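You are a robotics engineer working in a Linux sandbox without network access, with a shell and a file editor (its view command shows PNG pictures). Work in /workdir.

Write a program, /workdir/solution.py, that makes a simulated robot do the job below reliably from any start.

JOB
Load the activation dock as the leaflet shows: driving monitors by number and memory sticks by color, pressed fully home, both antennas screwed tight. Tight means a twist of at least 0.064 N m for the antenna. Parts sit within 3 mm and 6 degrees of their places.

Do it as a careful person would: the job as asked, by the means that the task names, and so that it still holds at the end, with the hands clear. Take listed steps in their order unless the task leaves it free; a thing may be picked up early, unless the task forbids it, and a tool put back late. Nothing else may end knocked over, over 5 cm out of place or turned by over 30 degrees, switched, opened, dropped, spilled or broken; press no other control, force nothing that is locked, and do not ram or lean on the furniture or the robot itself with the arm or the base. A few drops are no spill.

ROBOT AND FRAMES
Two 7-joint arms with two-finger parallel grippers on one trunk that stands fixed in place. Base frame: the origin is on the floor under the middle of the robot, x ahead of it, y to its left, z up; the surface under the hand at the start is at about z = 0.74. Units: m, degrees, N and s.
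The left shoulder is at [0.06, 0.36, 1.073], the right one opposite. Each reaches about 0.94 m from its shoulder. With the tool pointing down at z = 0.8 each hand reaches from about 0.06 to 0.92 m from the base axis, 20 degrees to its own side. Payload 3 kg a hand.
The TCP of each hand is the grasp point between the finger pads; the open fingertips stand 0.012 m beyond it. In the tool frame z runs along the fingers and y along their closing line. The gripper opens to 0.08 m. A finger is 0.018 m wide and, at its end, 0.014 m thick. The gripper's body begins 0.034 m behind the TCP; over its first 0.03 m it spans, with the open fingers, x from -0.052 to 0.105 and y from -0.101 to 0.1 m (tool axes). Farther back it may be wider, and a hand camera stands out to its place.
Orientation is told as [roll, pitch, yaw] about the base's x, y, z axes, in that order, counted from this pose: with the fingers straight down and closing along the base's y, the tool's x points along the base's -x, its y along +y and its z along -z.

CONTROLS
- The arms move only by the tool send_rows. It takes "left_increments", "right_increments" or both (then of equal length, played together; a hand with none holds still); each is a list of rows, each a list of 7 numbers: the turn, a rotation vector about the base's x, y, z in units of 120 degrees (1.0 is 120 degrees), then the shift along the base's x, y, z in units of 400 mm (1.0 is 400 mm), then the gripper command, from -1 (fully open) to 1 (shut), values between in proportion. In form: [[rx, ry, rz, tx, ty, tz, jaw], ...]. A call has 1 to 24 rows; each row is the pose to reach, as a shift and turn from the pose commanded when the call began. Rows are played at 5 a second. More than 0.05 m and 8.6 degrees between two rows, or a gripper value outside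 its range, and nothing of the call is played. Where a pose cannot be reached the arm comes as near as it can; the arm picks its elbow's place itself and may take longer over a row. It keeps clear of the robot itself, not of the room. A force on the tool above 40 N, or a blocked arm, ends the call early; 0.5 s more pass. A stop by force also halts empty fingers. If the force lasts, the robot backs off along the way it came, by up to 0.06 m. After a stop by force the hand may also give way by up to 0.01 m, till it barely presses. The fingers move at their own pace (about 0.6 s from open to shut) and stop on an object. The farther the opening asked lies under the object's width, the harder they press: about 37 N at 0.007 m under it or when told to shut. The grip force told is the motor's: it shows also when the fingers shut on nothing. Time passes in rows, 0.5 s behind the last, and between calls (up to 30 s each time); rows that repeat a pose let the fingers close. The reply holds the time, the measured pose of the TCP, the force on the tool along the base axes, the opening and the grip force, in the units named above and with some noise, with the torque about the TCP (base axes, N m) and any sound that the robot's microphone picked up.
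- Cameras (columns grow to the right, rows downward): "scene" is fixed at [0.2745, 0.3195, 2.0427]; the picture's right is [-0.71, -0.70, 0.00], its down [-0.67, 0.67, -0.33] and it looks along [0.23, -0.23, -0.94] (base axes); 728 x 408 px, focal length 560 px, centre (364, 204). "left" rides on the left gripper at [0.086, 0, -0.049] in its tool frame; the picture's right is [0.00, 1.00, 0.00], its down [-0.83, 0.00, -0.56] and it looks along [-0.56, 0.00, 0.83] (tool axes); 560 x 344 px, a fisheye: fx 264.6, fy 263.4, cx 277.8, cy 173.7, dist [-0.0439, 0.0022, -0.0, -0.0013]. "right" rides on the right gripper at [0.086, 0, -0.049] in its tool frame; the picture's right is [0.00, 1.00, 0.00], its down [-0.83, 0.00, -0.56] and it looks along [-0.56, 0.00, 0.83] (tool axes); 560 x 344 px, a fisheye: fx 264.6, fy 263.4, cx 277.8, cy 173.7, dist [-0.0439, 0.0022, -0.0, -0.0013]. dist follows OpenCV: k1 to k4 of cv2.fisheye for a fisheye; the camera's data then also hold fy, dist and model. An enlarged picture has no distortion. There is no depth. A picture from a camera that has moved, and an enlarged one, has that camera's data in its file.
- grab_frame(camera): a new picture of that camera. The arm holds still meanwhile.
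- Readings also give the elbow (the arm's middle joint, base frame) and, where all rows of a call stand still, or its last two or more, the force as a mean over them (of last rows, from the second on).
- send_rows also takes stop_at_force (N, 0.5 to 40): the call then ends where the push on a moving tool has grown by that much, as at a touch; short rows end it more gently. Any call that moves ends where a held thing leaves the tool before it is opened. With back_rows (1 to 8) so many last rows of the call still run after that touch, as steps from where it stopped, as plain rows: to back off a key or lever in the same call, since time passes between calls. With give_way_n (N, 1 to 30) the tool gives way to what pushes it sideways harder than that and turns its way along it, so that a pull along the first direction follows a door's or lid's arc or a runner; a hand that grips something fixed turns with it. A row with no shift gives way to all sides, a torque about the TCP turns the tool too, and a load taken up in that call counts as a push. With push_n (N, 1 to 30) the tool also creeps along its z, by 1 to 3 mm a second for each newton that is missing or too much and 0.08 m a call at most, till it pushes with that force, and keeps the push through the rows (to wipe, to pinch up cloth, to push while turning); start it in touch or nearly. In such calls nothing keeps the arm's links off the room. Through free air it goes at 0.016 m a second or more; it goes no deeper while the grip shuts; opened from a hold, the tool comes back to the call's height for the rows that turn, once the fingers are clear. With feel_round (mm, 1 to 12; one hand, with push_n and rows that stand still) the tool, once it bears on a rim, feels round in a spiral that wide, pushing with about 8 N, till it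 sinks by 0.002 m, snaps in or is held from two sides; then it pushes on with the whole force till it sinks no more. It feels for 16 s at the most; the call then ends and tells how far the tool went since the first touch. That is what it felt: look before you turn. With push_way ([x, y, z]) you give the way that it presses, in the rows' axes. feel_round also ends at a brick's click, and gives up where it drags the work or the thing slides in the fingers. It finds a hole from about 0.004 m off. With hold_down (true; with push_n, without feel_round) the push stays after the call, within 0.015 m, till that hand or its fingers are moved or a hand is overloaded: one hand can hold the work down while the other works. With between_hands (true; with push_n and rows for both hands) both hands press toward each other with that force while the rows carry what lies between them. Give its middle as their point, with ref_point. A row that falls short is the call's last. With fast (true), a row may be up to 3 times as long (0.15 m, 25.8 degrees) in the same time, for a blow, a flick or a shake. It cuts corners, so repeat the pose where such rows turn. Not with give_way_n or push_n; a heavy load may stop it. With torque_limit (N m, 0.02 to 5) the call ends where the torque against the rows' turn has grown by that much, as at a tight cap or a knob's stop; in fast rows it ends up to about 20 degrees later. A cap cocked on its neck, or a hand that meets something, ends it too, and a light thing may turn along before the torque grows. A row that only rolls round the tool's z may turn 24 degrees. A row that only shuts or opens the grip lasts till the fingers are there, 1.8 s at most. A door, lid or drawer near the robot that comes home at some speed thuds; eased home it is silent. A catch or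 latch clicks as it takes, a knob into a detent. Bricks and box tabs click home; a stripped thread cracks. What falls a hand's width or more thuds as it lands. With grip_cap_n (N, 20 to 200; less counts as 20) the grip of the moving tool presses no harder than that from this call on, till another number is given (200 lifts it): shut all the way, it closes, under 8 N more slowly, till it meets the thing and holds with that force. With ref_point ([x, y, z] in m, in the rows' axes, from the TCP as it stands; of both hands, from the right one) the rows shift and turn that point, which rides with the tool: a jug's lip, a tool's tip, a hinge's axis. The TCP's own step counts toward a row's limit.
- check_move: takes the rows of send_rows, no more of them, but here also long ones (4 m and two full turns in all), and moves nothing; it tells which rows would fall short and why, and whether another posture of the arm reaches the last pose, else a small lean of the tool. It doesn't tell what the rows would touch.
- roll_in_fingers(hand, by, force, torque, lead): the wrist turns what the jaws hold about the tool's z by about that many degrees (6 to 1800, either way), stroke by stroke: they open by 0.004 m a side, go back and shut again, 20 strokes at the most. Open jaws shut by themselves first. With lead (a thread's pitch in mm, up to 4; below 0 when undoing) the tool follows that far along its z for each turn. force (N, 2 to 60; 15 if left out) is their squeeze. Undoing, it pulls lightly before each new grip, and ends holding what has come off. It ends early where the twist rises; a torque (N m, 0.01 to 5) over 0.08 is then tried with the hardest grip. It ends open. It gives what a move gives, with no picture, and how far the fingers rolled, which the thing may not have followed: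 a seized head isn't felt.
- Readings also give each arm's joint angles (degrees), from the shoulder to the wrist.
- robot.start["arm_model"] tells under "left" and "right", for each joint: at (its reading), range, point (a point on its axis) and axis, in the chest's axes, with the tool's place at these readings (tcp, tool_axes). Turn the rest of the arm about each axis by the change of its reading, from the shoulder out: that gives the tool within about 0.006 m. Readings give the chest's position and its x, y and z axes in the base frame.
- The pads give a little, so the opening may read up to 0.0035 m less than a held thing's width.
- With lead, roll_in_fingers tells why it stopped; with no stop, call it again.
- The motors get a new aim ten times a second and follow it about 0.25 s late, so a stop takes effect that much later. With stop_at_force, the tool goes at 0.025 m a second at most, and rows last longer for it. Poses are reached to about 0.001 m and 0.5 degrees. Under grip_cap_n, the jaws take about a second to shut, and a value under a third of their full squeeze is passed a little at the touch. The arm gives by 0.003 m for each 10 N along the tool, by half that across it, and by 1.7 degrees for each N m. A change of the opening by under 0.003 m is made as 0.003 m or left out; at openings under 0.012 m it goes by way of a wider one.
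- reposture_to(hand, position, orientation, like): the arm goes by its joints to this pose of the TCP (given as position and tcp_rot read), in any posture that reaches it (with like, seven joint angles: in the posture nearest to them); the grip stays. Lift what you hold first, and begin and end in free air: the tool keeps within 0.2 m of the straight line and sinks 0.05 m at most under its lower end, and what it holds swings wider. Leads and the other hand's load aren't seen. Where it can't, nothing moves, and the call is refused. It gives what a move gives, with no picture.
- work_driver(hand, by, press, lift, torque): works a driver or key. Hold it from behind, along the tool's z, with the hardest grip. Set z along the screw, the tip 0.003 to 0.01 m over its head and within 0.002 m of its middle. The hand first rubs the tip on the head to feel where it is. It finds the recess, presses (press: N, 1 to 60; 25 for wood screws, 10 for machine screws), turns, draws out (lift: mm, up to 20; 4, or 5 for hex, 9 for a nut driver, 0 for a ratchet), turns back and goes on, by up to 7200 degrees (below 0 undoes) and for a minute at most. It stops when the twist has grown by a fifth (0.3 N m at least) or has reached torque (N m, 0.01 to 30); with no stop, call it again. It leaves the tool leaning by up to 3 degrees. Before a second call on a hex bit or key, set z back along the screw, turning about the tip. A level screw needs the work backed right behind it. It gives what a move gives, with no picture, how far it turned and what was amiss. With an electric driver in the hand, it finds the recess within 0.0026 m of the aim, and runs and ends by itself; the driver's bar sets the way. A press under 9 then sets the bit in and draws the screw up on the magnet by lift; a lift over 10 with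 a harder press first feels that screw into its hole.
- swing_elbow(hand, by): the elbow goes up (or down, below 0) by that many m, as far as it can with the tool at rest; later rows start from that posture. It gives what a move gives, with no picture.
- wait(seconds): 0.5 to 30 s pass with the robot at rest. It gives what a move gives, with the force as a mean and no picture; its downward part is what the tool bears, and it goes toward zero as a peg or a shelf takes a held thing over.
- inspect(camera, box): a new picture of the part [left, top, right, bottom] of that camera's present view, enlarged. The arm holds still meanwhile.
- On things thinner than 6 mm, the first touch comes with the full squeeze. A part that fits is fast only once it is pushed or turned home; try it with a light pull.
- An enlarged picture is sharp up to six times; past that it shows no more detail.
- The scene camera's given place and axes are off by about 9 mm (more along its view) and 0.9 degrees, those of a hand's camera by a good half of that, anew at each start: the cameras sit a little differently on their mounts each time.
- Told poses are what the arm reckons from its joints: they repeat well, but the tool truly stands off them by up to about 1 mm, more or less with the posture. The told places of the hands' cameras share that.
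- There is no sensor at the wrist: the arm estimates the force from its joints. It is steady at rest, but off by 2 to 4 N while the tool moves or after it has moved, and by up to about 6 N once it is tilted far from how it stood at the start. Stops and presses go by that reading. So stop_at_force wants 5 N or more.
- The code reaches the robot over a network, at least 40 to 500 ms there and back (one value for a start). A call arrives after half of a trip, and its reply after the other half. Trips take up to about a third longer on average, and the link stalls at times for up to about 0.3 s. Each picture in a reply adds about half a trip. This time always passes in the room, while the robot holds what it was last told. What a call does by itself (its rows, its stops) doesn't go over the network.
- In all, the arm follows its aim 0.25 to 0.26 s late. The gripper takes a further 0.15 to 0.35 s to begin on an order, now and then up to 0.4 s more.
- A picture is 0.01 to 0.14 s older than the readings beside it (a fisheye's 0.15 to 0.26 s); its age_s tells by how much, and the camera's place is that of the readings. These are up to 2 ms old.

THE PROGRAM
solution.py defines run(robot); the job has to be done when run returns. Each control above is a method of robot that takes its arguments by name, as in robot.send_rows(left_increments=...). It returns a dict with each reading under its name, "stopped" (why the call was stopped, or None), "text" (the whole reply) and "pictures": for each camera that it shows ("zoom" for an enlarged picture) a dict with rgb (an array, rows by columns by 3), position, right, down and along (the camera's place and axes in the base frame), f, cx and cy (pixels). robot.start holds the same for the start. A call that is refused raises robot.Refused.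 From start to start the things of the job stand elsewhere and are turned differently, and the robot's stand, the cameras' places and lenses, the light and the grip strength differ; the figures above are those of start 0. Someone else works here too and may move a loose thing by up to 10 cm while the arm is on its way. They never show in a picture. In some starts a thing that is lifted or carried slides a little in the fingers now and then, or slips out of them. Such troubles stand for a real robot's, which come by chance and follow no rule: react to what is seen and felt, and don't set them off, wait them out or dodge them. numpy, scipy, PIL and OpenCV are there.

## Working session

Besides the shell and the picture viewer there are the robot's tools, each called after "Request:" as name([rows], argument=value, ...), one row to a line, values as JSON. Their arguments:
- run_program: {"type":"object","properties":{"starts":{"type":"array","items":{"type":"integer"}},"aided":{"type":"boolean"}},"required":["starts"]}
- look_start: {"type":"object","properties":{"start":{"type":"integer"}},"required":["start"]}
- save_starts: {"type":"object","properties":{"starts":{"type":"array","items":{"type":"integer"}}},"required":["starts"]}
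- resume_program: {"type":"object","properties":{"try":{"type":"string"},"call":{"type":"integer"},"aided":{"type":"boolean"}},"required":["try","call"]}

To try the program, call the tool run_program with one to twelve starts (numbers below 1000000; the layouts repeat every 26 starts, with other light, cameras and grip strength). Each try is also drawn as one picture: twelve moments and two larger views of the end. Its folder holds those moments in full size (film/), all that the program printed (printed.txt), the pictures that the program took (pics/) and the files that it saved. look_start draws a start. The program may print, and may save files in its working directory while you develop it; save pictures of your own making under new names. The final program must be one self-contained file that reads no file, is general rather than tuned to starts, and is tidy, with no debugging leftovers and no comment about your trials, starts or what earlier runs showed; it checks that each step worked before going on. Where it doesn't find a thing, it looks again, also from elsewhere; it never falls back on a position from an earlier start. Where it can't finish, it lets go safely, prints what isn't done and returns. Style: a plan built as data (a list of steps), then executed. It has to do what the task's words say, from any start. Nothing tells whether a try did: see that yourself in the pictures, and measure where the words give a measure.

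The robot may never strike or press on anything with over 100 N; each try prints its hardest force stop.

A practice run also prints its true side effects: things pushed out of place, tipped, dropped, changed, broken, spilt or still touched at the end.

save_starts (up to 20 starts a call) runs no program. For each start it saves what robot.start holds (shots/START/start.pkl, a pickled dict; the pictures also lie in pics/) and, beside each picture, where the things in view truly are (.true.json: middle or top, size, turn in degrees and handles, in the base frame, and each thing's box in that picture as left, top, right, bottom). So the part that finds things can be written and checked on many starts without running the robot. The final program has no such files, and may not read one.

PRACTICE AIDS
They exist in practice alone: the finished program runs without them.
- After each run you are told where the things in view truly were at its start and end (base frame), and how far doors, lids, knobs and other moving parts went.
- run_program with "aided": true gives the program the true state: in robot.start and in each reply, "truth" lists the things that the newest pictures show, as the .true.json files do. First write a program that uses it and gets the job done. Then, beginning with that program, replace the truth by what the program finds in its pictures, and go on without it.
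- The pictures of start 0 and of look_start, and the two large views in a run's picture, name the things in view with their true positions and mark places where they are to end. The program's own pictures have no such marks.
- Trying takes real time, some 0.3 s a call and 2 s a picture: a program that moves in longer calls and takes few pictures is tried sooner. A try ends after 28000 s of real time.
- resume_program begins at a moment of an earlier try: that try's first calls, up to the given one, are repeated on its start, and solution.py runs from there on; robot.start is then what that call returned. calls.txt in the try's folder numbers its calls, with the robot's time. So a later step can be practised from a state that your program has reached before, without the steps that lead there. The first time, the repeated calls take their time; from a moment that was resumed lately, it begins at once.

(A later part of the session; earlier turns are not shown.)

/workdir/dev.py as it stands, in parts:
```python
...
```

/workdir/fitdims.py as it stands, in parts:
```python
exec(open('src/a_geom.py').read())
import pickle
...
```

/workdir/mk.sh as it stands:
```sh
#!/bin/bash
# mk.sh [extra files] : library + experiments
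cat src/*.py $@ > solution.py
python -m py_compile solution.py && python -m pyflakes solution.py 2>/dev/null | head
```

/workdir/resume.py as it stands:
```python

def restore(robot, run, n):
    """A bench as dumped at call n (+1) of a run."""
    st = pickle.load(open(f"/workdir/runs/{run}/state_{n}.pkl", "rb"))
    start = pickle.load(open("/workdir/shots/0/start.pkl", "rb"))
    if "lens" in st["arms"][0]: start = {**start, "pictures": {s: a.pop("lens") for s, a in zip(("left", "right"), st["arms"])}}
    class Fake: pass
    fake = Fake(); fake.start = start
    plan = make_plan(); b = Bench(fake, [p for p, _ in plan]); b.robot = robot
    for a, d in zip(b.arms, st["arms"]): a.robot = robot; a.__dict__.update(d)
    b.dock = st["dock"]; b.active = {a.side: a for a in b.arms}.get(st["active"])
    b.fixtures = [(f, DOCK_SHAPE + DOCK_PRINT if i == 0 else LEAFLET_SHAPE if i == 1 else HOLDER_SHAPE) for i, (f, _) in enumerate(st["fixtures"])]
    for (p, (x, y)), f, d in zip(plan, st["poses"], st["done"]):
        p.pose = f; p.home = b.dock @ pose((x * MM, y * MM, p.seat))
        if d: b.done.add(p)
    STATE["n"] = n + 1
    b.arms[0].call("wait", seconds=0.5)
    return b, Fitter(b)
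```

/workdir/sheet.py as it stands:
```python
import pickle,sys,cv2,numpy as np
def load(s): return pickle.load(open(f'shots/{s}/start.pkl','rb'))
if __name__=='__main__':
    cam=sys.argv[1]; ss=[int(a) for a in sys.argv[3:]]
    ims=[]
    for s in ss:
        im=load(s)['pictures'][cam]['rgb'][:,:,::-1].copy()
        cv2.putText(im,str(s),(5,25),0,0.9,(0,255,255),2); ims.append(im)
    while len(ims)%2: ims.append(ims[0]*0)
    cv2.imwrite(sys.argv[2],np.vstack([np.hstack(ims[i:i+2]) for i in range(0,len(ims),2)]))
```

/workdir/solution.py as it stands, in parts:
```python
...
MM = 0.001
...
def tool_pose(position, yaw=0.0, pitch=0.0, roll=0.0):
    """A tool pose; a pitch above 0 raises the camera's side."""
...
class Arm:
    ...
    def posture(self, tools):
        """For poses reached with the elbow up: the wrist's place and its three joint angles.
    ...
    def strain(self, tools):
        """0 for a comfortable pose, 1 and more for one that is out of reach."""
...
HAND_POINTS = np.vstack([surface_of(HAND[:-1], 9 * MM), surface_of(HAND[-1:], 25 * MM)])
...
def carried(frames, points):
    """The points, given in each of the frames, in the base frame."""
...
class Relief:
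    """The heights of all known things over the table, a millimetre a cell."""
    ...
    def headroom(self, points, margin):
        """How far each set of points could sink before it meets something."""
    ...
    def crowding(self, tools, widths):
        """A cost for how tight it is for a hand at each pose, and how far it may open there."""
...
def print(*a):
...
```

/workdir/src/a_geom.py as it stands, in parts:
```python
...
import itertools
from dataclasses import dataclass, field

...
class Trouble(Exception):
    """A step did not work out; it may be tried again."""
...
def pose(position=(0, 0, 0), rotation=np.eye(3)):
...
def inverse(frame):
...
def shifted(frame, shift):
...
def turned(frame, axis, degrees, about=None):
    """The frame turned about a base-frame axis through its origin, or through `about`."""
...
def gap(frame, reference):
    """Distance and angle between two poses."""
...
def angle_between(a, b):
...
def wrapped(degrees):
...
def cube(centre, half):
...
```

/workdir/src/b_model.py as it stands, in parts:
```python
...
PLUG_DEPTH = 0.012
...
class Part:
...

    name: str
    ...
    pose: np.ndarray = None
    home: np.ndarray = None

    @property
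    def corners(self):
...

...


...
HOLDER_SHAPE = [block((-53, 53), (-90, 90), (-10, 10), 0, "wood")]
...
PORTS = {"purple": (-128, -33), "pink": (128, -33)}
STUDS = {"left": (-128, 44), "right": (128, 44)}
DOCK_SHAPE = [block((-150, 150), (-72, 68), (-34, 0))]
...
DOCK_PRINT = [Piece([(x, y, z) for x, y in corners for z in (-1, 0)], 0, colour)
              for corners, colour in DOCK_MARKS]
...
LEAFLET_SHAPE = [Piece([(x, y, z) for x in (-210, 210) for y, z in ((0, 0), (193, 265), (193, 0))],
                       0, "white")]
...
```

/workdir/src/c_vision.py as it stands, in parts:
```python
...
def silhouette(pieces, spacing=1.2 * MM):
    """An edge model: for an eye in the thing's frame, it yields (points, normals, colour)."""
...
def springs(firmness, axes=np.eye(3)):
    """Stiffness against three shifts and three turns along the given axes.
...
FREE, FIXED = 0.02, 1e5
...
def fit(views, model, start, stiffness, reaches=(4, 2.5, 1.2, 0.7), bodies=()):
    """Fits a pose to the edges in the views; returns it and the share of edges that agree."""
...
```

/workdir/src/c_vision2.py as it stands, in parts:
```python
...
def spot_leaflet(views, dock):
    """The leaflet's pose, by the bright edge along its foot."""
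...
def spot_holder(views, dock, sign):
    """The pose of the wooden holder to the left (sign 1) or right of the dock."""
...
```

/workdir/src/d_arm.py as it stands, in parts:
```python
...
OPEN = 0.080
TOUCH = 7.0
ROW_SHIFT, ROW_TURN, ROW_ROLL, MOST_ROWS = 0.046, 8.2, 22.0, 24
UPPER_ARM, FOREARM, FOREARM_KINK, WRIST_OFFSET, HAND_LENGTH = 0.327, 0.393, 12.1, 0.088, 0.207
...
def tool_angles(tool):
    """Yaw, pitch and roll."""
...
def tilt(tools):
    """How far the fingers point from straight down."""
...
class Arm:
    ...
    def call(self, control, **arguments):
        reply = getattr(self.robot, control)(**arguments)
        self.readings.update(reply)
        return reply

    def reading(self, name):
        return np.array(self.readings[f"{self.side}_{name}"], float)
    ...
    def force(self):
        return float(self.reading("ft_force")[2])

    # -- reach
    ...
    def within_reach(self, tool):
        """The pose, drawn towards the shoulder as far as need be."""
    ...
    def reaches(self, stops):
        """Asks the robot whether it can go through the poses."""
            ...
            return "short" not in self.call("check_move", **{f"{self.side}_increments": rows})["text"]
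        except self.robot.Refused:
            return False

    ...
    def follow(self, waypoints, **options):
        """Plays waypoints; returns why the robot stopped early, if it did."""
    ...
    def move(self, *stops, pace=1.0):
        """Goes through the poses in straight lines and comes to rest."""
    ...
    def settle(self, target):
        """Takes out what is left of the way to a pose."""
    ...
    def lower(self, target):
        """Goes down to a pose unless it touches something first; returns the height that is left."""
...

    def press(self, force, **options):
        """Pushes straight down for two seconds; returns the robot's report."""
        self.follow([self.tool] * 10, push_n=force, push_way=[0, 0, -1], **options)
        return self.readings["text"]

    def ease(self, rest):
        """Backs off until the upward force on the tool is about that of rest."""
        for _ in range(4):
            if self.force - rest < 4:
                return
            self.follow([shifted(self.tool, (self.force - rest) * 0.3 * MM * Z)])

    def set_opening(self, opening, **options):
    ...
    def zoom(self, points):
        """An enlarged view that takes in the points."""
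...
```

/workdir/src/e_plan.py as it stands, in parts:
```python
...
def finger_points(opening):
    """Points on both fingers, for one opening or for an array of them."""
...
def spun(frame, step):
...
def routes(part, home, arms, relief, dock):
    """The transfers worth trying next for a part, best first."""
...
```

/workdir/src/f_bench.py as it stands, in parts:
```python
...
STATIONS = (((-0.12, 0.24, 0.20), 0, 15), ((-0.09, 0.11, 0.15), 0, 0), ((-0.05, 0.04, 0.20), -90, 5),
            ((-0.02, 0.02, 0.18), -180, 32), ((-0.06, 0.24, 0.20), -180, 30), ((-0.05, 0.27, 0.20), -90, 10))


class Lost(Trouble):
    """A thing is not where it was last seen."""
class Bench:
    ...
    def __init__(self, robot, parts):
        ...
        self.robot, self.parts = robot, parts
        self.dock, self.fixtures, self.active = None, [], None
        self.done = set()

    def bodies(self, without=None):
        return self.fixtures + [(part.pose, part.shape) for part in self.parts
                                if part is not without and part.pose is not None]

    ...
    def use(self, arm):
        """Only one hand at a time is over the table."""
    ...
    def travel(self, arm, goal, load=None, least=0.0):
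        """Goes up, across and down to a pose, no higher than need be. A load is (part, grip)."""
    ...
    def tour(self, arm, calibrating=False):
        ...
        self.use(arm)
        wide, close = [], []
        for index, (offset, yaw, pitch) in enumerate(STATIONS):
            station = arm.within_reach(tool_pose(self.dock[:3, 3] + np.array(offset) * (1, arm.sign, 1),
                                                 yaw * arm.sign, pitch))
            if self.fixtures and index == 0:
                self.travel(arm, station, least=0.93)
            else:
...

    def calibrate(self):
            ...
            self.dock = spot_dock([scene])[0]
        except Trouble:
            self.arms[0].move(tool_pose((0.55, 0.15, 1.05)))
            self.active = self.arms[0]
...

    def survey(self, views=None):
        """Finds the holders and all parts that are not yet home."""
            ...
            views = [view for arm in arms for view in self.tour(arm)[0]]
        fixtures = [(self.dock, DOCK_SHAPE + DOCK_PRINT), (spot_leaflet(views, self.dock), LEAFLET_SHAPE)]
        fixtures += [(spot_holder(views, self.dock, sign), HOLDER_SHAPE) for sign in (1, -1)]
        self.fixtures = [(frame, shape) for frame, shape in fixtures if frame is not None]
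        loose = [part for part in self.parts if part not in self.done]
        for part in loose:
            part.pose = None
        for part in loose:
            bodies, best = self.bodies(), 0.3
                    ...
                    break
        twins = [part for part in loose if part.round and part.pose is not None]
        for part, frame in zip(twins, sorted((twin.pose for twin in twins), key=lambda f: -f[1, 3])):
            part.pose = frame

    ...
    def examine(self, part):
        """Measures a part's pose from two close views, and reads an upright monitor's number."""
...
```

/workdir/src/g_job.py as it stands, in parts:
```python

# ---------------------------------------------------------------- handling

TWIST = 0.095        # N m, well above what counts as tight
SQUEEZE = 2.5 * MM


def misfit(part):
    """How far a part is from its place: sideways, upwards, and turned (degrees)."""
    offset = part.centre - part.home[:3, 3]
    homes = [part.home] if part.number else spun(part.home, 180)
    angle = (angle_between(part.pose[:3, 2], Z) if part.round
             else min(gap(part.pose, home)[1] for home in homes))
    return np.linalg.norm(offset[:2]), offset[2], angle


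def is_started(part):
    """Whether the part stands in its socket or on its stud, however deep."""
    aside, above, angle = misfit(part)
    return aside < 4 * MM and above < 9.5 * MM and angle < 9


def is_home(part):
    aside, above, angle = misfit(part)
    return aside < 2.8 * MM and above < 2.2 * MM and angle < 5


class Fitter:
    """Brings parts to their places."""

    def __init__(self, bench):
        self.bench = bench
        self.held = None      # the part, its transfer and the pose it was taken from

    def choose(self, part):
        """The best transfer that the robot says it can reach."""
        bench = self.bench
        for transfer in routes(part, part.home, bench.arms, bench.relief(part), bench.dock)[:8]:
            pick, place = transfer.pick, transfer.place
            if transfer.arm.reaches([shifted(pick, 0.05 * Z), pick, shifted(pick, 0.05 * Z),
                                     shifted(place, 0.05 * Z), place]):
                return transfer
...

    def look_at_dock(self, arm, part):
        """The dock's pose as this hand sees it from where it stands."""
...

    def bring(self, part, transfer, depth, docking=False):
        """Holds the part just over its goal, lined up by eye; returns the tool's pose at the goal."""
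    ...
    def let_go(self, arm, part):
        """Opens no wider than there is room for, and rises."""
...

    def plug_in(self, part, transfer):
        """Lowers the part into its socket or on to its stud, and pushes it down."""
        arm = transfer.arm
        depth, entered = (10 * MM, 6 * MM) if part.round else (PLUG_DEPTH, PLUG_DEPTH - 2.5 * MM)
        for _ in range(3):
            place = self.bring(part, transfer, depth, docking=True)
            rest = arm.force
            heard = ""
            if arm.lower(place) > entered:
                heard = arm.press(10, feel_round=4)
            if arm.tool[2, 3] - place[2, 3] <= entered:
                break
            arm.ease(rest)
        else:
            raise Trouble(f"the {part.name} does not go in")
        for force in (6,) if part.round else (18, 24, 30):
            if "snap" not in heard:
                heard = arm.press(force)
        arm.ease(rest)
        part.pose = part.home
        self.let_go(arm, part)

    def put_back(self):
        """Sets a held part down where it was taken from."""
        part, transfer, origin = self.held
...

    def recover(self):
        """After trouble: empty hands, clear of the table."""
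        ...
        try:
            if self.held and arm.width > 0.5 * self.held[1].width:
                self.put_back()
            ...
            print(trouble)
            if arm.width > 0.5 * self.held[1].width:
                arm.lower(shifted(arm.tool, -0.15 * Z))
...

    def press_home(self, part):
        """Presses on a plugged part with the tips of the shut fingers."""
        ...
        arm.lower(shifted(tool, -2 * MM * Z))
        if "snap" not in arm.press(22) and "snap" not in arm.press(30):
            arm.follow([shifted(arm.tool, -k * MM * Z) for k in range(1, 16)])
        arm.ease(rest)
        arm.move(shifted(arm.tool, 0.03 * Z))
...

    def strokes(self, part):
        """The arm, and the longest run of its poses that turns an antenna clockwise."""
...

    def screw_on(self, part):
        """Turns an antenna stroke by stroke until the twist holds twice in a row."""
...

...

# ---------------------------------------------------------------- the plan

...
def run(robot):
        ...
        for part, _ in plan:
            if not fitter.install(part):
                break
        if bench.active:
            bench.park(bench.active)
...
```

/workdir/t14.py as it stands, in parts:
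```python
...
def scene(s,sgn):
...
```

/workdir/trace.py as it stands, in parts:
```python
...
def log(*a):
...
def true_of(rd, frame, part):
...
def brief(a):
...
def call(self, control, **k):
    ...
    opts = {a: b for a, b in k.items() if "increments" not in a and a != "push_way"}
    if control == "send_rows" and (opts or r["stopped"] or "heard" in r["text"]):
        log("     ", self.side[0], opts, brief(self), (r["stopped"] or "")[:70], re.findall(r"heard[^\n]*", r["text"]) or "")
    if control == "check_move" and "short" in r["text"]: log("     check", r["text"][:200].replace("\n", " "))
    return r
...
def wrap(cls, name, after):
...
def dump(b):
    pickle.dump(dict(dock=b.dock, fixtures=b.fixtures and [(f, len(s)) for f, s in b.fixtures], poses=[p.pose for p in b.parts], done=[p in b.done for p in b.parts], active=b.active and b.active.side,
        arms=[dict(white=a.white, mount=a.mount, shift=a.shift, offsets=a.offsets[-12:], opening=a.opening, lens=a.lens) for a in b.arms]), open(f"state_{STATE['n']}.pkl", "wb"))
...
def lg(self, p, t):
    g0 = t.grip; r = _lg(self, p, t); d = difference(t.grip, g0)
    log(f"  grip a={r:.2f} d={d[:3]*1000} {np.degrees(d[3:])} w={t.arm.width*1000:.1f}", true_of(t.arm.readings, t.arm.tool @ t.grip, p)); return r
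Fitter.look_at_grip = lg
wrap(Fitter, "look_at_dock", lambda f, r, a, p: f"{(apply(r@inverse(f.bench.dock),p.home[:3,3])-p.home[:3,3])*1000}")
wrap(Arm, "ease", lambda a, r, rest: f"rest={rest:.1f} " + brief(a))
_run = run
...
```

```bash
cd /workdir && cat > t15.py <<'E'
from t14 import *
for s in range(26):
    dock,fixed,parts=scene(s,1); out=[]
    for p in parts: p.pose=p.home
    for p in parts:
        if not p.round: continue
        rel=Relief(fixed+[(q.pose,q.shape) for q in parts if q is not p])
        tools=np.array([tool_pose(p.centre+11*MM*Z,y) for y in range(0,360,10)])
        c=rel.crowding(tools,np.full(36,0.013))[0]
        hr=rel.headroom(carried(tools,HAND_POINTS),11).min()
        mid=[tools[np.abs(a.posture(tools)[3]).argmin()] for a in arms]
        out.append(f"c={c.max():.1f} hr={hr*1000:.0f} "+" ".join(f"{a.side[0]}{np.linalg.norm(a.posture(m)[0]):.3f}/{a.strain(m):.2f}" for a,m in zip(arms,mid)))
    print(s,*out,sep=" | ")
E
python t15.py; grep -n -i "roll_in" runs/012_start5/solution.py | head
```

```text
0 | c=0.0 hr=40 l0.695/0.67 r0.655/0.00 | c=0.0 hr=40 l0.600/0.00 r0.796/2.61
1 | c=0.0 hr=40 l0.799/2.68 r0.631/0.00 | c=0.0 hr=40 l0.668/0.16 r0.731/1.36
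2 | c=0.0 hr=40 l0.706/0.89 r0.634/0.00 | c=0.0 hr=40 l0.600/0.00 r0.768/2.07
3 | c=0.0 hr=40 l0.785/2.40 r0.716/1.08 | c=0.0 hr=40 l0.688/0.54 r0.837/3.40
4 | c=0.0 hr=40 l0.677/0.32 r0.587/0.00 | c=0.0 hr=40 l0.560/0.00 r0.724/1.22
5 | c=0.0 hr=40 l0.636/0.00 r0.603/0.00 | c=0.0 hr=40 l0.535/0.00 r0.755/1.83
6 | c=0.0 hr=40 l0.671/0.22 r0.593/0.00 | c=0.0 hr=40 l0.558/0.00 r0.733/1.40
7 | c=0.0 hr=40 l0.753/1.80 r0.659/0.00 | c=0.0 hr=40 l0.644/0.00 r0.781/2.32
8 | c=0.0 hr=40 l0.695/0.67 r0.655/0.00 | c=0.0 hr=40 l0.600/0.00 r0.796/2.61
9 | c=0.0 hr=40 l0.726/1.26 r0.695/0.67 | c=0.0 hr=40 l0.637/0.00 r0.831/3.30
10 | c=0.0 hr=40 l0.789/2.49 r0.670/0.19 | c=0.0 hr=40 l0.675/0.28 r0.780/2.32
11 | c=0.0 hr=40 l0.716/1.07 r0.637/0.00 | c=0.0 hr=40 l0.608/0.00 r0.767/2.07
12 | c=0.0 hr=40 l0.764/2.01 r0.766/2.04 | c=0.0 hr=40 l0.692/0.62 r0.902/4.66
13 | c=0.0 hr=40 l0.708/0.93 r0.578/0.00 | c=0.0 hr=40 l0.581/0.00 r0.703/0.83
14 | c=0.0 hr=40 l0.754/1.81 r0.596/0.00 | c=0.0 hr=40 l0.622/0.00 r0.706/0.89
15 | c=0.0 hr=40 l0.668/0.15 r0.581/0.00 | c=0.0 hr=40 l0.551/0.00 r0.720/1.16
16 | c=0.0 hr=40 l0.776/2.23 r0.666/0.11 | c=0.0 hr=40 l0.663/0.06 r0.781/2.32
17 | c=0.0 hr=40 l0.718/1.12 r0.638/0.00 | c=0.0 hr=40 l0.610/0.00 r0.768/2.07
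18 | c=0.0 hr=40 l0.672/0.23 r0.590/0.00 | c=0.0 hr=40 l0.558/0.00 r0.729/1.32
19 | c=0.0 hr=40 l0.801/2.70 r0.648/0.00 | c=0.0 hr=40 l0.675/0.30 r0.751/1.75
20 | c=0.0 hr=40 l0.779/2.29 r0.656/0.00 | c=0.0 hr=40 l0.662/0.04 r0.768/2.07
21 | c=0.0 hr=40 l0.739/1.53 r0.627/0.00 | c=0.0 hr=40 l0.622/0.00 r0.749/1.71
22 | c=0.0 hr=40 l0.806/2.81 r0.643/0.00 | c=0.0 hr=40 l0.678/0.35 r0.743/1.60
23 | c=0.0 hr=40 l0.792/2.54 r0.717/1.10 | c=0.0 hr=40 l0.694/0.65 r0.836/3.38
24 | c=0.0 hr=40 l0.732/1.38 r0.703/0.83 | c=0.0 hr=40 l0.645/0.00 r0.839/3.44
25 | c=0.0 hr=40 l0.684/0.46 r0.584/0.00 | c=0.0 hr=40 l0.565/0.00 r0.719/1.13
686:        a.call('roll_in_fingers',hand='left',by=720,force=15,torque=0.075,lead=0.7); say(a,'roll',text=True); a.opening=a.width
```

```bash
cd /workdir && python - <<'E'
def sub(path, *pairs):
    s=open(path).read()
    for a,b in pairs:
        assert s.count(a)==1,(path,a,s.count(a))
        s=s.replace(a,b)
    open(path,'w').write(s)
sub('src/a_geom.py',("from dataclasses import dataclass, field","from dataclasses import dataclass"))
sub('src/b_model.py',('STUDS = {"left": (-128, 44), "right": (128, 44)}','STUDS = {"left": (-128, 43), "right": (128, 43)}'),
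 ("    home: np.ndarray = None\n","    home: np.ndarray = None\n    tight: bool = False\n"))
sub('src/d_arm.py',
 ("ROW_SHIFT, ROW_TURN, ROW_ROLL, MOST_ROWS = 0.046, 8.2, 22.0, 24","GIVE = np.array([0.15, 0.15, 0.3]) * MM      # how far the arm gives for each newton\nROW_SHIFT, ROW_TURN, MOST_ROWS = 0.046, 8.2, 24"),
 ("""        reply = getattr(self.robot, control)(**arguments)
""","""        try:
            reply = getattr(self.robot, control)(**arguments)
        except self.robot.Refused as refusal:
            raise Trouble(f"{control} was refused: {refusal}") from refusal
"""),
 ("""        return float(self.reading("ft_force")[2])
""","""        return self.reading("ft_force")

    @property
    def holding(self):
        return self.reading("grasp_force") > 8 and self.width > 4 * MM
"""),
 ("""        except self.robot.Refused:
            return False""","""        except Trouble:
            return False"""),
 ('''    def press(self, force, **options):
        """Pushes straight down for two seconds; returns the robot's report."""
        self.follow([self.tool] * 10, push_n=force, push_way=[0, 0, -1], **options)
        return self.readings["text"]

    def ease(self, rest):
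        """Backs off until the upward force on the tool is about that of rest."""
        for _ in range(4):
            if self.force - rest < 4:
                return
            self.follow([shifted(self.tool, (self.force - rest) * 0.3 * MM * Z)])
''','''    def press(self, force, rest, **options):
        """Pushes straight down, giving way to any side load; returns whether something snapped."""
        load = self.force - rest
        aside = np.clip(load * (1, 1, 0), -10, 10) * GIVE * (load[2] > TOUCH)
        if force <= 30:
            self.follow([shifted(self.tool, aside)] * 10, push_n=force, push_way=[0, 0, -1], **options)
        else:
            self.follow([shifted(self.tool, aside - min(force - self.force[2], 9) * GIVE * Z)] * 5)
        return "snap" in self.readings["text"]

    def ease(self, rest):
        """Backs off until the force on the tool is about that of rest."""
        for _ in range(4):
            if np.abs(self.force - rest).max() < 4:
                return
            self.follow([shifted(self.tool, (self.force - rest) * GIVE)])
'''))
sub('src/f_bench.py',
 ("""        self.dock, self.fixtures, self.active = None, [], None
        self.done = set()
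""","""        self.dock, self.fixtures, self.active = None, {}, None
        self.done, self.surveys = set(), 0
"""),
 ("""        return self.fixtures + [(part.pose, part.shape) for part in self.parts
                                if part is not without and part.pose is not None]""",
  """        return [*self.fixtures.values(), *((part.pose, part.shape) for part in self.parts
                                           if part is not without and part.pose is not None)]"""),
 ("""        wide, close = [], []
        for index, (offset, yaw, pitch) in enumerate(STATIONS):
            station = arm.within_reach(tool_pose(self.dock[:3, 3] + np.array(offset) * (1, arm.sign, 1),
                                                 yaw * arm.sign, pitch))
""","""        wide, close = [], []
        aside, swing = DETOURS[self.surveys % len(DETOURS)]
        for index, (offset, yaw, pitch) in enumerate(STATIONS):
            place = self.dock[:3, 3] + np.add(offset, aside) * (1, arm.sign, 1)
            station = arm.within_reach(tool_pose(place, (yaw + swing) * arm.sign, pitch))
"""),
 ("""((-0.05, 0.27, 0.20), -90, 10))
""","""((-0.05, 0.27, 0.20), -90, 10))
# Each new survey looks from elsewhere: a shift and a turn of all stations.
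DETOURS = (((0, 0, 0), 0), ((-0.04, 0.02, 0.01), 15), ((0.02, -0.02, 0.04), -15), ((-0.07, 0.05, 0.03), 30))
"""),
 ("""        fixtures = [(self.dock, DOCK_SHAPE + DOCK_PRINT), (spot_leaflet(views, self.dock), LEAFLET_SHAPE)]
        fixtures += [(spot_holder(views, self.dock, sign), HOLDER_SHAPE) for sign in (1, -1)]
        self.fixtures = [(frame, shape) for frame, shape in fixtures if frame is not None]
        loose = [part for part in self.parts if part not in self.done]
        for part in loose:
            part.pose = None
""","""        self.surveys += 1
        seen = {"dock": (self.dock, DOCK_SHAPE + DOCK_PRINT),
                "leaflet": (spot_leaflet(views, self.dock), LEAFLET_SHAPE),
                "left holder": (spot_holder(views, self.dock, 1), HOLDER_SHAPE),
                "right holder": (spot_holder(views, self.dock, -1), HOLDER_SHAPE)}
        self.fixtures.update((name, body) for name, body in seen.items() if body[0] is not None)
        loose = {part: part.pose for part in self.parts if part not in self.done}
        for part in loose:
            part.pose = None
"""),
 ("""        twins = [part for part in loose if part.round and part.pose is not None]
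""","""        for part, last_seen in loose.items():
            part.pose = last_seen if part.pose is None else part.pose
        twins = [part for part in loose if part.round and part.pose is not None]
"""))
s=open('src/g_job.py').read()
a=s.index("    def press_home(self, part):"); b=s.index("    def strokes(self, part):"); c=s.index("    def screw_on(self, part):")
head='''

# ---------------------------------------------------------------- handling

SQUEEZE = 2.5 * MM           # a part is carried with the jaws set this far under its width
PUSHES = (15, 22, 30, 30, 37)      # N, one after the other until a plug snaps home
TWIST = 0.09                 # N m, well above what counts as tight
LEAD = 0.7 * MM              # of the antennas' thread


def misfit(part):
    """How far a part is from its place: sideways, upwards, and turned (degrees)."""
    offset = part.centre - part.home[:3, 3]
    homes = [part.home] if part.number else spun(part.home, 180)
    angle = (angle_between(part.pose[:3, 2], Z) if part.round
             else min(gap(part.pose, home)[1] for home in homes))
    return np.linalg.norm(offset[:2]), offset[2], angle


def is_started(part):
    """Whether the part stands upright in its socket or on its stud, however deep."""
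    aside, above, angle = misfit(part)
    return aside < 3 * MM and above < 9.5 * MM and angle < (6 if part.round else 3.5)


def is_home(part):
    aside, above, angle = misfit(part)
    return aside < 2.8 * MM and above < 2.2 * MM and angle < 5


class Fitter:
    """Brings parts to their places."""

    def __init__(self, bench):
        self.bench = bench
        self.held = None      # the part, its transfer and the pose it was taken from
        self.tried = []       # the picks made so far

    def choose(self, part):
        """The best transfer that the robot says it can reach, and not one that has just failed."""
        bench = self.bench

        def cost(transfer):
            gaps = (gap(transfer.pick, pick) for pick in self.tried)
            return transfer.cost + 2 * sum(distance < 6 * MM and angle < 12 for distance, angle in gaps)

        options = routes(part, part.home, bench.arms, bench.relief(part), bench.dock)
        for transfer in sorted(options, key=cost)[:8]:
            pick, place = transfer.pick, transfer.place
            bench.use(transfer.arm)
            if transfer.arm.reaches([shifted(pick, 0.05 * Z), pick, shifted(pick, 0.05 * Z),
                                     shifted(place, 0.05 * Z), place]):
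                self.tried.append(pick)
                return transfer
        raise Lost(f"there is no way to take the {part.name}")

    def take(self, part, transfer):
        bench, arm = self.bench, transfer.arm
        hand = carried(transfer.pick[None], np.vstack([HAND_POINTS, finger_points(arm.opening)]))
        lift = max(0.03, 14 * MM - bench.relief().headroom(hand, 11)[0]) * Z
        bench.travel(arm, shifted(transfer.pick, lift))
        if arm.opening < OPEN:
            arm.set_opening(min(OPEN, transfer.opening + 0.02))
        seen, agreement = fit([arm.zoom(cube(part.centre, 0.036))], silhouette(part.shape), part.pose,
                              springs([FREE, FREE, 30, FIXED, FIXED, FIXED if part.round else 3]),
                              (4, 2.5, 1.5, 1), bench.bodies(part))
        if agreement < 0.35 or gap(seen, part.pose)[0] > 4 * MM:
            raise Trouble(f"the {part.name} has moved")
        pick, part.pose = seen @ inverse(part.pose) @ transfer.pick, seen
        arm.opening = transfer.opening
        arm.follow([shifted(pick, lift)] * 4)
        arm.settle(shifted(pick, lift))
        if arm.lower(pick) > 3 * MM:
            raise Lost(f"the hand met something on its way down to the {part.name}")
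        arm.set_opening(transfer.width - SQUEEZE)
        if not arm.holding or abs(arm.width - transfer.width) > 2 * MM:
            raise Trouble(f"the {part.name} was missed")
        self.held = part, transfer, part.pose
        arm.move(shifted(arm.tool, 0.018 * Z), pace=0.3)

    def look_at_grip(self, part, transfer):
        """Measures how the part really sits between the fingers; it may have slid or swung."""
        arm = transfer.arm
        view = arm.zoom(cube((arm.tool @ transfer.grip)[:3, 3], 0.034))
        best = 0.0
        for sag, swing, firmness in ((0, 0, FIXED), (6, 0, FIXED), (0, 0, FREE), (2, 12, FREE), (2, -12, FREE)):
            start = turned(shifted(view.tool @ transfer.grip, -sag * MM * Z), view.tool[:3, 1], swing)
            stiffness = springs([1, 1, 1, FIXED, firmness, FIXED], view.tool[:3, :3])
            frame, agreement = fit([view], silhouette(part.shape), start, stiffness, (5, 4, 2.5, 1.5, 1, 0.7))
            if agreement > best + 0.12:
                grip, best = inverse(view.tool) @ frame, agreement
        if best < 0.4 or not arm.holding:
            raise Trouble(f"the {part.name} is not in the hand as it should be")
        transfer.grip = grip
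        return best

'''
mid=s[s.index("    def look_at_dock("):s.index("    def plug_in(")]
plug='''    def plug_in(self, part, transfer):
        """Lowers the part into its socket or on to its stud, and pushes it down."""
        arm = transfer.arm
        depth, entered = (10 * MM, 6 * MM) if part.round else (PLUG_DEPTH, PLUG_DEPTH - 2.5 * MM)
        for _ in range(3):
            place = self.bring(part, transfer, depth, docking=True)
            rest = arm.force
            if arm.lower(place) > entered:
                arm.press(10, arm.force, feel_round=4)
            if arm.tool[2, 3] - place[2, 3] <= entered:
                break
            arm.ease(rest)
        else:
            raise Trouble(f"the {part.name} does not go in")
        if part.round:
            arm.press(6, rest)
        else:
            arm.set_opening(0)
            any(arm.press(force, rest) for force in PUSHES)
        arm.ease(rest)
        part.pose = part.home
        self.let_go(arm, part)

'''
back=s[s.index("    def put_back("):a].replace("if self.held and arm.width > 0.5 * self.held[1].width:","if self.held and arm.holding:").replace("if arm.width > 0.5 * self.held[1].width:","if arm.holding:")
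press=s[a:b].replace('''        if "snap" not in arm.press(22) and "snap" not in arm.press(30):
            arm.follow([shifted(arm.tool, -k * MM * Z) for k in range(1, 16)])
''','''        any(arm.press(force, rest) for force in PUSHES)
''')
tail='''    def stroke_poses(self, part):
        """An arm and the longest run of its poses that turns an antenna clockwise, upright if it can be."""
        relief, best = self.bench.relief(part), (-np.inf, None, None)
        for arm, pitch in itertools.product(self.bench.arms, range(-40, 41, 8)):
            tools = np.array([tool_pose(part.centre + 7 * MM * Z, yaw, pitch) for yaw in range(0, 360, 8)])
            tools = tools[np.argsort(-arm.posture(tools)[3])]
            able = (arm.strain(tools) < 0.75) & (relief.crowding(tools, np.full(len(tools), 0.013))[0] < 1.5)
            runs = [[]]
            for tool, good in zip(tools, able):
                if runs[-1] and not (good and -9 < wrapped(tool_angles(tool)[0] - tool_angles(runs[-1][-1])[0]) < 0):
                    runs.append([])
                if good:
                    runs[-1].append(tool)
            run = max(runs, key=len)
            worth = min(len(run), 24) - abs(pitch) / 4 + 5 * (pitch == 0) - 3 * arm.strain(tools[able]).max(initial=0)
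            if len(run) > 3 and worth > best[0]:
                best = worth, arm, run
        if best[1] is None:
            raise Trouble(f"there is no room to turn the {part.name}")
        return best[1], best[2][max(0, len(best[2]) - MOST_ROWS - 1) // 2:][:MOST_ROWS + 1]

    def stroke(self, arm, run, **options):
        """Grips an antenna at full force, turns it through the run of poses and lets go."""
        arm.move(run[0])
        arm.settle(run[0])
        arm.set_opening(0)
        if not (arm.holding and arm.width < 16 * MM):
            raise Trouble("the antenna was missed")
        rest = arm.force
        arm.follow(run[1:], **options)
        if options:
            arm.ease(rest)
        arm.set_opening(0.026)

    def roll(self, arm, degrees):
        """Rolls an antenna in the fingers; returns whether the twist rose to TWIST twice in a row."""
        risen = False
        while degrees > 30:
            reply = arm.call("roll_in_fingers", hand=arm.side, by=min(degrees, 1800), force=25,
                             torque=TWIST, lead=LEAD / MM)
            arm.opening, rolled = arm.width, reply["fingers rolled"]
            before, risen = risen, "twist" in (reply["stopped"] or "")
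            if before and risen and rolled < 30:
                return True
            degrees -= max(rolled, 30)
        return False

    def screw_on(self, part):
        """Turns an antenna down its thread and well beyond, unless its twist is felt to rise first.

        A leaning hand cannot feel the twist. But the full grip slips only far above what counts as
        tight, so an antenna that was down already is tight once it has had those further turns.
        """
        arm, run = self.stroke_poses(part)
        degrees = 360 * (max(0, misfit(part)[1]) / LEAD + 2.5)
        lift = (part.corners[:, 2].max() + 0.02) * Z
        self.bench.travel(arm, shifted(run[0], lift))
        arm.set_opening(0.026)
        arm.settle(shifted(run[0], lift))
        if arm.lower(run[0]) > 3 * MM:
            raise Trouble(f"the hand met something on its way down to the {part.name}")
        self.stroke(arm, run, push_n=5, push_way=[0, 0, -1])
        felt = False
        if tilt(run[0]) < 1:
            arm.move(run[len(run) // 2])
            felt = self.roll(arm, degrees)
        else:
            for _ in range(int(degrees / 8 / (len(run) - 1))):
                self.stroke(arm, run)
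        arm.move(shifted(arm.tool, lift), pace=0.4)
        part.tight, part.pose = felt or is_home(part), part.home

    def install(self, part):
        """Looks at the part and does the next thing it needs, until it is seen to be home."""
        bench, lost, searches, pressed = self.bench, False, 0, False
        for _ in range(16):
            try:
                if lost:
                    if searches == 3:
                        break
                    searches += 1
                    bench.survey()
                bench.examine(part)
                lost = False
                if is_home(part) and (part.tight or not part.round):
                    bench.done.add(part)
                    return
                bench.done.discard(part)
                if is_started(part) and part.round:
                    self.screw_on(part)
                elif is_started(part) and not pressed:
                    pressed = True
                    self.press_home(part)
                else:
                    transfer = self.choose(part)
                    self.take(part, transfer)
                    part.tight, searches, pressed = False, 0, False
                    docking = gap(transfer.goal, part.home)[0] < MM
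                    (self.plug_in if docking else self.set_down)(part, transfer)
            except Trouble as trouble:
                print(trouble)
                lost = isinstance(trouble, Lost) or "left the tool" in str(trouble)
                self.recover()
        bench.done.discard(part)


'''
plan=s[s.index("# ---------------------------------------------------------------- the plan"):].replace('''            if not fitter.install(part):
                break
''','''            fitter.install(part)
''')
open('src/g_job.py','w').write(head+mid+plug+back+press+tail+plan)

sub('trace.py',
 ("fixtures=b.fixtures and [(f, len(s)) for f, s in b.fixtures]","fixtures={k: f for k, (f, s) in b.fixtures.items()}, surveys=b.surveys, tight=[p.tight for p in b.parts]"),
 ("""    log(f"  grip a={r:.2f} d={d[:3]*1000} {np.degrees(d[3:])} w={t.arm.width*1000:.1f}", true_of(t.arm.readings, t.arm.tool @ t.grip, p)); return r""",
  """    pickle.dump(dict(lens=STATE["lens"], name=p.name, number=p.number, grip=g0, truth=t.arm.readings.get("truth"), width=t.arm.width, white=t.arm.white, mount=t.arm.mount, shift=t.arm.shift), open(f"grip_{STATE['n']}.pkl", "wb"))
    log(f"  grip a={r:.2f} d={d[:3]*1000} {np.degrees(d[3:])} w={t.arm.width*1000:.1f}", true_of(t.arm.readings, t.arm.tool @ t.grip, p), "nominal", true_of(t.arm.readings, t.arm.tool @ g0, p)); return r"""),
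 ("""    if control == "check_move" """,'''    if control == "inspect": STATE["lens"] = r["pictures"]["zoom"]
    if control == "roll_in_fingers": log("      roll", k["by"], r.get("fingers rolled"), r.get("strokes"), r["stopped"], re.findall(r"heard[^\\n]*", r["text"]) or "", brief(self))
    if control == "check_move" '''),
 ('''wrap(Arm, "ease", lambda a, r, rest: f"rest={rest:.1f} " + brief(a))''','''wrap(Arm, "ease", lambda a, r, rest: f"rest={rest} " + brief(a))
wrap(Fitter, "stroke_poses", lambda f, r, p: f"{r[0].side} {len(r[1])} {tool_angles(r[1][0])}")'''),
 ('''(opts or r["stopped"] or "heard" in r["text"])''','''(opts or r["stopped"] or "heard" in r["text"] or abs(self.force[2]) > 12)'''))
sub('resume.py',
 ("""    b.fixtures = [(f, DOCK_SHAPE + DOCK_PRINT if i == 0 else LEAFLET_SHAPE if i == 1 else HOLDER_SHAPE) for i, (f, _) in enumerate(st["fixtures"])]
""","""    fx = st["fixtures"]
    if not isinstance(fx, dict): fx = dict(zip(("dock", "leaflet", "left holder", "right holder"), [f for f, _ in fx]))
    b.fixtures = {k: (f, DOCK_SHAPE + DOCK_PRINT if k == "dock" else LEAFLET_SHAPE if k == "leaflet" else HOLDER_SHAPE) for k, f in fx.items()}
    b.surveys = st.get("surveys", 1)
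    for p, t in zip(b.parts, st.get("tight", [])): p.tight = t
"""))
E
cat > body.py <<'E'
def run(robot):
    b,f=restore(robot,"018_start0",397)
    try:
        for p in b.parts[6:9]: f.install(p)
    except Exception: log(traceback.format_exc())
E
./mk.sh trace.py resume.py body.py
```

```text
(no output)
```

Request:
resume_program(try="018_start0", call=398, aided=true)

```text
start 0: the program ran to its end; ended at 1056 s after 139 calls; force stops 0; side effects: none; picture: runs/021_start0/film.png
truly, at the start (base frame, m): driving monitor middle [0.519, -0.167, 0.768], turned -64.0 degrees; driving monitor middle [0.798, 0.289, 0.752], turned 58.0 degrees; driving monitor middle [0.783, -0.124, 0.752], turned -27.0 degrees; driving monitor middle [0.491, 0.158, 0.752], turned -8.0 degrees; driving monitor middle [0.632, 0.324, 0.768], turned -84.0 degrees; driving monitor middle [0.578, -0.139, 0.768], turned -64.0 degrees; memory stick middle [0.57, -0.204, 0.773], turned -64.0 degrees; memory stick middle [0.591, 0.375, 0.773], turned -84.0 degrees; antenna middle [0.633, -0.173, 0.778], turned -64.0 degrees; antenna middle [0.66, 0.383, 0.778], turned -84.0 degrees; display sign middle [0.56, -0.395, 0.76], turned -96.0 degrees; umbrella canopy middle [0.71, -0.38, 0.768], turned -90.0 degrees; plug-in holder middle [0.587, -0.159, 0.75], turned -64.0 degrees; foot ring middle [0.52, -0.535, 0.745], turned -90.0 degrees; plug-in holder middle [0.629, 0.346, 0.75], turned -84.0 degrees; display base middle [0.67, -0.595, 0.759], turned -90.0 degrees
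truly, at the end (base frame, m): driving monitor middle [0.716, 0.165, 0.782], turned -90.0 degrees; driving monitor middle [0.716, 0.095, 0.782], turned -90.0 degrees; driving monitor middle [0.716, 0.025, 0.782], turned -90.0 degrees; driving monitor middle [0.65, 0.165, 0.782], turned -90.0 degrees; driving monitor middle [0.65, 0.096, 0.783], turned -90.0 degrees; driving monitor middle [0.65, 0.025, 0.782], turned -90.0 degrees; memory stick middle [0.65, 0.223, 0.787], turned -90.0 degrees; memory stick middle [0.649, -0.033, 0.787], turned -90.0 degrees; antenna middle [0.633, -0.173, 0.778], turned -64.0 degrees; antenna middle [0.726, 0.223, 0.807], turned -95.0 degrees; plug-in holder middle [0.629, 0.346, 0.75], turned -84.0 degrees; leaflet middle [0.967, 0.132, 0.873], turned -86.0 degrees; foot ring middle [0.52, -0.535, 0.745], turned -90.0 degrees; display sign middle [0.56, -0.395, 0.76], turned -96.0 degrees; display base middle [0.67, -0.595, 0.759], turned -90.0 degrees; umbrella canopy middle [0.71, -0.38, 0.768], turned -90.0 degrees
```

```bash
cd /workdir; cat > sh.sh <<'E'
#!/bin/bash
# sh.sh run [from to] : short trace
sed -e "s/'push_n'/push/; s/{'stop_at_force': 7.0}/low/; s/ Mz=[-0-9.]*//; s/cpu[0-9]*//; s/stopped in row \([0-9]*\) ([a-z]* hand): the force on the tool changed.*/touch/; s/  */ /g" runs/$1/trace.txt | awk -F'[c\\]]' -v a=${2:-0} -v b=${3:-99999} '{n=$2+0} n>=a && n<=b' | cut -c1-${W:-200}
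E
chmod +x sh.sh; ./sh.sh 021_start0
```

```text
[711 c403] examine purple stick l a=0.85 [ 569.8 -202.9 773.9] err=[-0.2 1.1 0.9] tilt=0.6/0 misfit=[433.8 -13.1 26.7] 
[711 c404] choose l c=0.6 w=9/24 pick=[-63.3 -8. ] place=[-90.1 -7.9] goal=[649.9 223.4 787. ] at=[-0. -0. 12.] 
[724 c411] l low p=[ 570.3 -202.3 785. ] ang=[-63.9 -7.6 -0.2] F=[0.3 0. 1.3] w=24.0 
[731 c415] grip a=0.90 d=[-0. -0.1 0.1] [0. 0. 0.] w=9.0 err=[-0.7 0.8 0.2] tilt=0.3/0 nominal err=[-0.7 0.9 0.2] tilt=0.3/0
[731 c416] look_at_dock [-0. 0. 0.] 
[737 c421] l low p=[649.8 223.3 810. ] ang=[-90.3 -7.9 0.1] F=[-0.6 2.1 0.5] w=9.0 touch
[746 c422] l {push: 10, 'feel_round': 4} p=[650.8 224.1 804.8] ang=[-90.4 -8.5 -0.4] F=[-0.1 -0.1 1.1] w=9.0 stopped in row 10 (left hand): it sank and bears again, or is held fro 
[750 c424] l {push: 15} p=[650.8 224. 804.3] ang=[-90.4 -8.4 -0.4] F=[-4.1 1. 14.6] w=9.0 
[752 c425] l {push: 22} p=[650.8 223.9 803.5] ang=[-90.3 -8.3 -0.3] F=[-7.5 1.7 24.6] w=9.0 
[755 c426] l {push: 30} p=[650.6 223.6 799. ] ang=[-90.4 -8.1 0. ] F=[-6.8 3. 29.1] w=9.0 ['heard: snap']
[758 c429] ease rest=[0.4 1.8 0. ] p=[649.7 223.7 799. ] ang=[-90.4 -8.5 0. ] F=[ 3.4 -0.1 2.2] w=9.0 
[769 c436] examine purple stick l a=0.73 [649.7 223.5 787.7] err=[-0.3 0.5 0.7] tilt=0.0/0 misfit=[0.3 0.7 0. ] 
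[778 c440] examine pink stick l a=1.00 [590.6 375.2 773.8] err=[-0.4 0.2 0.8] tilt=0.0/0 misfit=[412. -13.2 7.1] 
[778 c441] choose l c=0.5 w=9/23 pick=[-83. 8.] place=[-90.1 8. ] goal=[649.6 -32.6 787. ] at=[ 0. 0. 12.] 
[787 c446] l low p=[590.2 375.7 785.5] ang=[-83.4 8.3 0.2] F=[0.8 1.4 0.9] w=22.7 
[794 c450] grip a=1.00 d=[-0.1 0. -0.2] [ 0. -4. -0.] w=9.0 err=[-0.3 1.4 1.2] tilt=4.3/1 nominal err=[-0.3 1.5 1.1] tilt=0.4/1
[794 c451] look_at_dock [-0. 0. 0.3] 
[798 c453] l low p=[649.7 -33.9 807.2] ang=[-90.3 12.5 0. ] F=[ 1.5 -0.9 0.8] w=9.0 touch
[802 c455] l {push: 15} p=[650.3 -33.7 804.9] ang=[-90.2 12.4 0.1] F=[-2.2 2.4 14.9] w=9.0 
[804 c456] l {push: 22} p=[650.4 -33.8 804. ] ang=[-90.2 12.5 0.1] F=[-5.3 4.9 21.3] w=9.0 
[807 c457] l {push: 30} p=[650.5 -33.8 803.9] ang=[-90.1 12.3 0.2] F=[-6.5 6. 30. ] w=9.0 
[810 c458] l {push: 30} p=[650.2 -33.5 803.2] ang=[-90.1 11.9 0.4] F=[-2.9 3.6 30.1] w=9.0 
[812 c459] l {} p=[650.1 -33.5 803.1] ang=[-90. 11.9 0.4] F=[-3.6 4.3 31.9] w=9.0 
[812 c460] l {} p=[649.2 -33.1 802.8] ang=[-90. 11.7 0.7] F=[ 6.4 -2.7 13.6] w=9.0 
[814 c462] ease rest=[1.2 1. 0.8] p=[649.2 -33.1 802.8] ang=[-90.1 11.8 0.4] F=[ 4.7 -2.9 4.2] w=9.0 
[827 c470] examine pink stick l a=0.73 [649.6 -33.4 791.6] err=[-0.4 0.6 0.6] tilt=3.5/3 misfit=[0.8 4.6 3.5] 
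[838 c474] l low p=[649.6 -34.7 828.3] ang=[-179.9 -0.1 0. ] F=[0.6 1.6 3.1] w=0.0 
[841 c475] l {push: 15} p=[650.9 -35. 828.3] ang=[-179.9 0.1 -0.1] F=[-0.7 3.3 14.9] w=0.0 
[844 c476] l {push: 22} p=[651.5 -34.8 828.2] ang=[-179.9 0.2 0. ] F=[-1.8 3.6 22.4] w=0.0 
[846 c477] l {push: 30} p=[651.7 -35. 828.1] ang=[-179.9 0.3 -0.1] F=[-2.7 6.1 29.7] w=0.0 
[849 c478] l {push: 30} p=[651.3 -33.4 824.3] ang=[-179.8 0.3 -0.1] F=[-2.1 6.8 29.1] w=0.0 ['heard: snap']
[850 c479] l {} p=[649.4 -33.1 824.1] ang=[-179.9 0.4 -0.2] F=[ 0.3 4.2 15.2] w=0.0 
[852 c481] ease rest=[0.3 1.5 1.1] p=[649. -32.4 824.4] ang=[-179.9 0.2 -0.2] F=[1.4 1.3 3.9] w=0.0 
[862 c487] examine pink stick l a=0.74 [649.4 -32.6 787.8] err=[0.4 0.4 0.8] tilt=1.8/2 misfit=[0.2 0.8 1.8] 
[871 c491] examine left antenna l a=0.85 [660.1 383.5 778.8] err=[0.1 0.5 0.8] tilt=0.0/0 misfit=[173.1 -28.2 0. ] 
[871 c492] choose l c=0.0 w=13/27 pick=[-116.4 0. ] place=[-130.1 -0. ] goal=[725.9 223.3 807. ] at=[ 0. -0. 2.] 
[882 c496] l low p=[660.6 383.7 780.6] ang=[-116.5 0. 0. ] F=[-0.4 1.6 1.8] w=26.6 
[888 c500] grip a=0.79 d=[-0.4 -0. 0. ] [-0. -0. -0.] w=13.1 err=[-0.5 1.1 1.1] tilt=0.4/0 nominal err=[-0.2 1.4 1.1] tilt=0.4/0
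[888 c501] look_at_dock [-0. 0. 0.] 
[895 c506] l low p=[726.1 224. 814.2] ang=[-130. -0.1 -0.1] F=[1.8 1.2 1.6] w=12.8 touch
[897 c507] l {push: 6} p=[726.1 223.9 814.2] ang=[-129.9 0. -0.1] F=[-0.8 4.5 6. ] w=12.8 
[897 c507] ease rest=[-0.1 1.6 2.1] p=[726.1 223.9 814.2] ang=[-129.9 0. -0.1] F=[-0.8 4.5 6. ] w=12.8 
[909 c514] examine left antenna l a=0.85 [725.9 223.7 811.6] err=[-0.1 0.7 0.6] tilt=0.0/0 misfit=[0.4 4.6 0. ] 
[909 c514] stroke_poses left 25 [40. 0. 0.] 
[921 c520] l low p=[726.2 223.2 818.7] ang=[40. 0. -0.2] F=[-0.7 1.9 0.2] w=26.2 
[932 c526] l {push: 5} p=[725.4 223.2 817.9] ang=[-151.9 -0.1 0. ] F=[1.4 1. 4.1] w=12.2 
[932 c526] ease rest=[2.4 0.9 1. ] p=[725.4 223.2 817.9] ang=[-151.9 -0.1 0. ] F=[1.4 1. 4.1] w=12.2 
[1008 c529] roll 1800 1070.0 7 None p=[725.9 223.6 816. ] ang=[133.3 0.6 0.4] F=[-1.2 1.2 1.3] w=21.1
[1034 c530] roll 1800 136.0 3 the twist at the wrist rose to the torque asked for p=[726.2 223.7 815.5] ang=[-154.3 0.2 0.5] F=[-0.3 0.7 2. ] w=20.5
[1046 c531] roll 1800 1.0 2 the twist at the wrist rose to the torque asked for p=[726. 223.7 815.3] ang=[-158.3 0.2 0.4] F=[0.1 1.1 1.6] w=21.4
[1056 c537] examine left antenna l a=0.89 [725.9 223.5 807.7] err=[-0.1 0.5 0.7] tilt=0.0/0 misfit=[0.2 0.7 0. ] 
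```

```bash
cd /workdir && cat > ed.py <<'E'
def sub(path, *pairs):
    s=open(path).read()
    for a,b in pairs:
        assert s.count(a)==1,(path,a,s.count(a))
        s=s.replace(a,b)
    open(path,'w').write(s)
E
python - <<'E'
from ed import sub
sub('src/d_arm.py',("GIVE = np.array([0.15, 0.15, 0.3]) * MM ","GIVE = np.array([0.2, 0.2, 0.38]) * MM "),
("ROW_SHIFT, ROW_TURN,","PUSHES = (15, 22, 30, 30, 36, 37)            # N, one after the other until a plug snaps home\nROW_SHIFT, ROW_TURN,"),
('''    def ease(self, rest):''','''    def push_home(self, rest):
        for force in PUSHES:
            if self.press(force, rest):
                return

    def ease(self, rest):'''))
s=open('src/g_job.py').read()
s=s.replace("any(arm.press(force, rest) for force in PUSHES)","arm.push_home(rest)").replace("PUSHES = (15, 22, 30, 30, 37)      # N, one after the other until a plug snaps home\n","")
open('src/g_job.py','w').write(s)
sub('src/g_job.py',("""            if agreement > best + 0.12:
                grip, best = inverse(view.tool) @ frame, agreement
""","""            if agreement > best + 0.12:
                grip, best = inverse(view.tool) @ frame, agreement
            if best > 0.6:
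                break
"""),
("""            fitter.install(part)
""","""            fitter.install(part)
        for part, _ in plan:
            if part in bench.done:
                fitter.install(part)
"""))
E
./mk.sh trace.py; python t14.py 1 0 20 2>&1 | tail -3
```

```text
0 m:r4.5(-28,62)>l0.8(8,8) m:r4.4(-28,62)>l0.4 m:l6.9>l4.5(52,-38)>l0.3 m:l0.1 m:r0.1 m:l0.1 p:l0.7(-8,-8) p:l0.6(8,8) a:r0.0 a:l0.0 12s
20 m:l5.5>l4.7(52,-38)>l0.9(-8,-8) m:l5.5(-32,58)>r2.0 m:l8.0(-4,-4)>l4.5(52,-38)>r0.5(-8,-8) m:r7.8(-20,-20)>l4.4(52,-38)>l0.2 m:l8.1(28,28)>l4.1(-32,58)>r0.3 m:r0.0 p:r2.3(24,24) p:l2.4(-16,-16) a:r0.0 a:l0.1 26s
```

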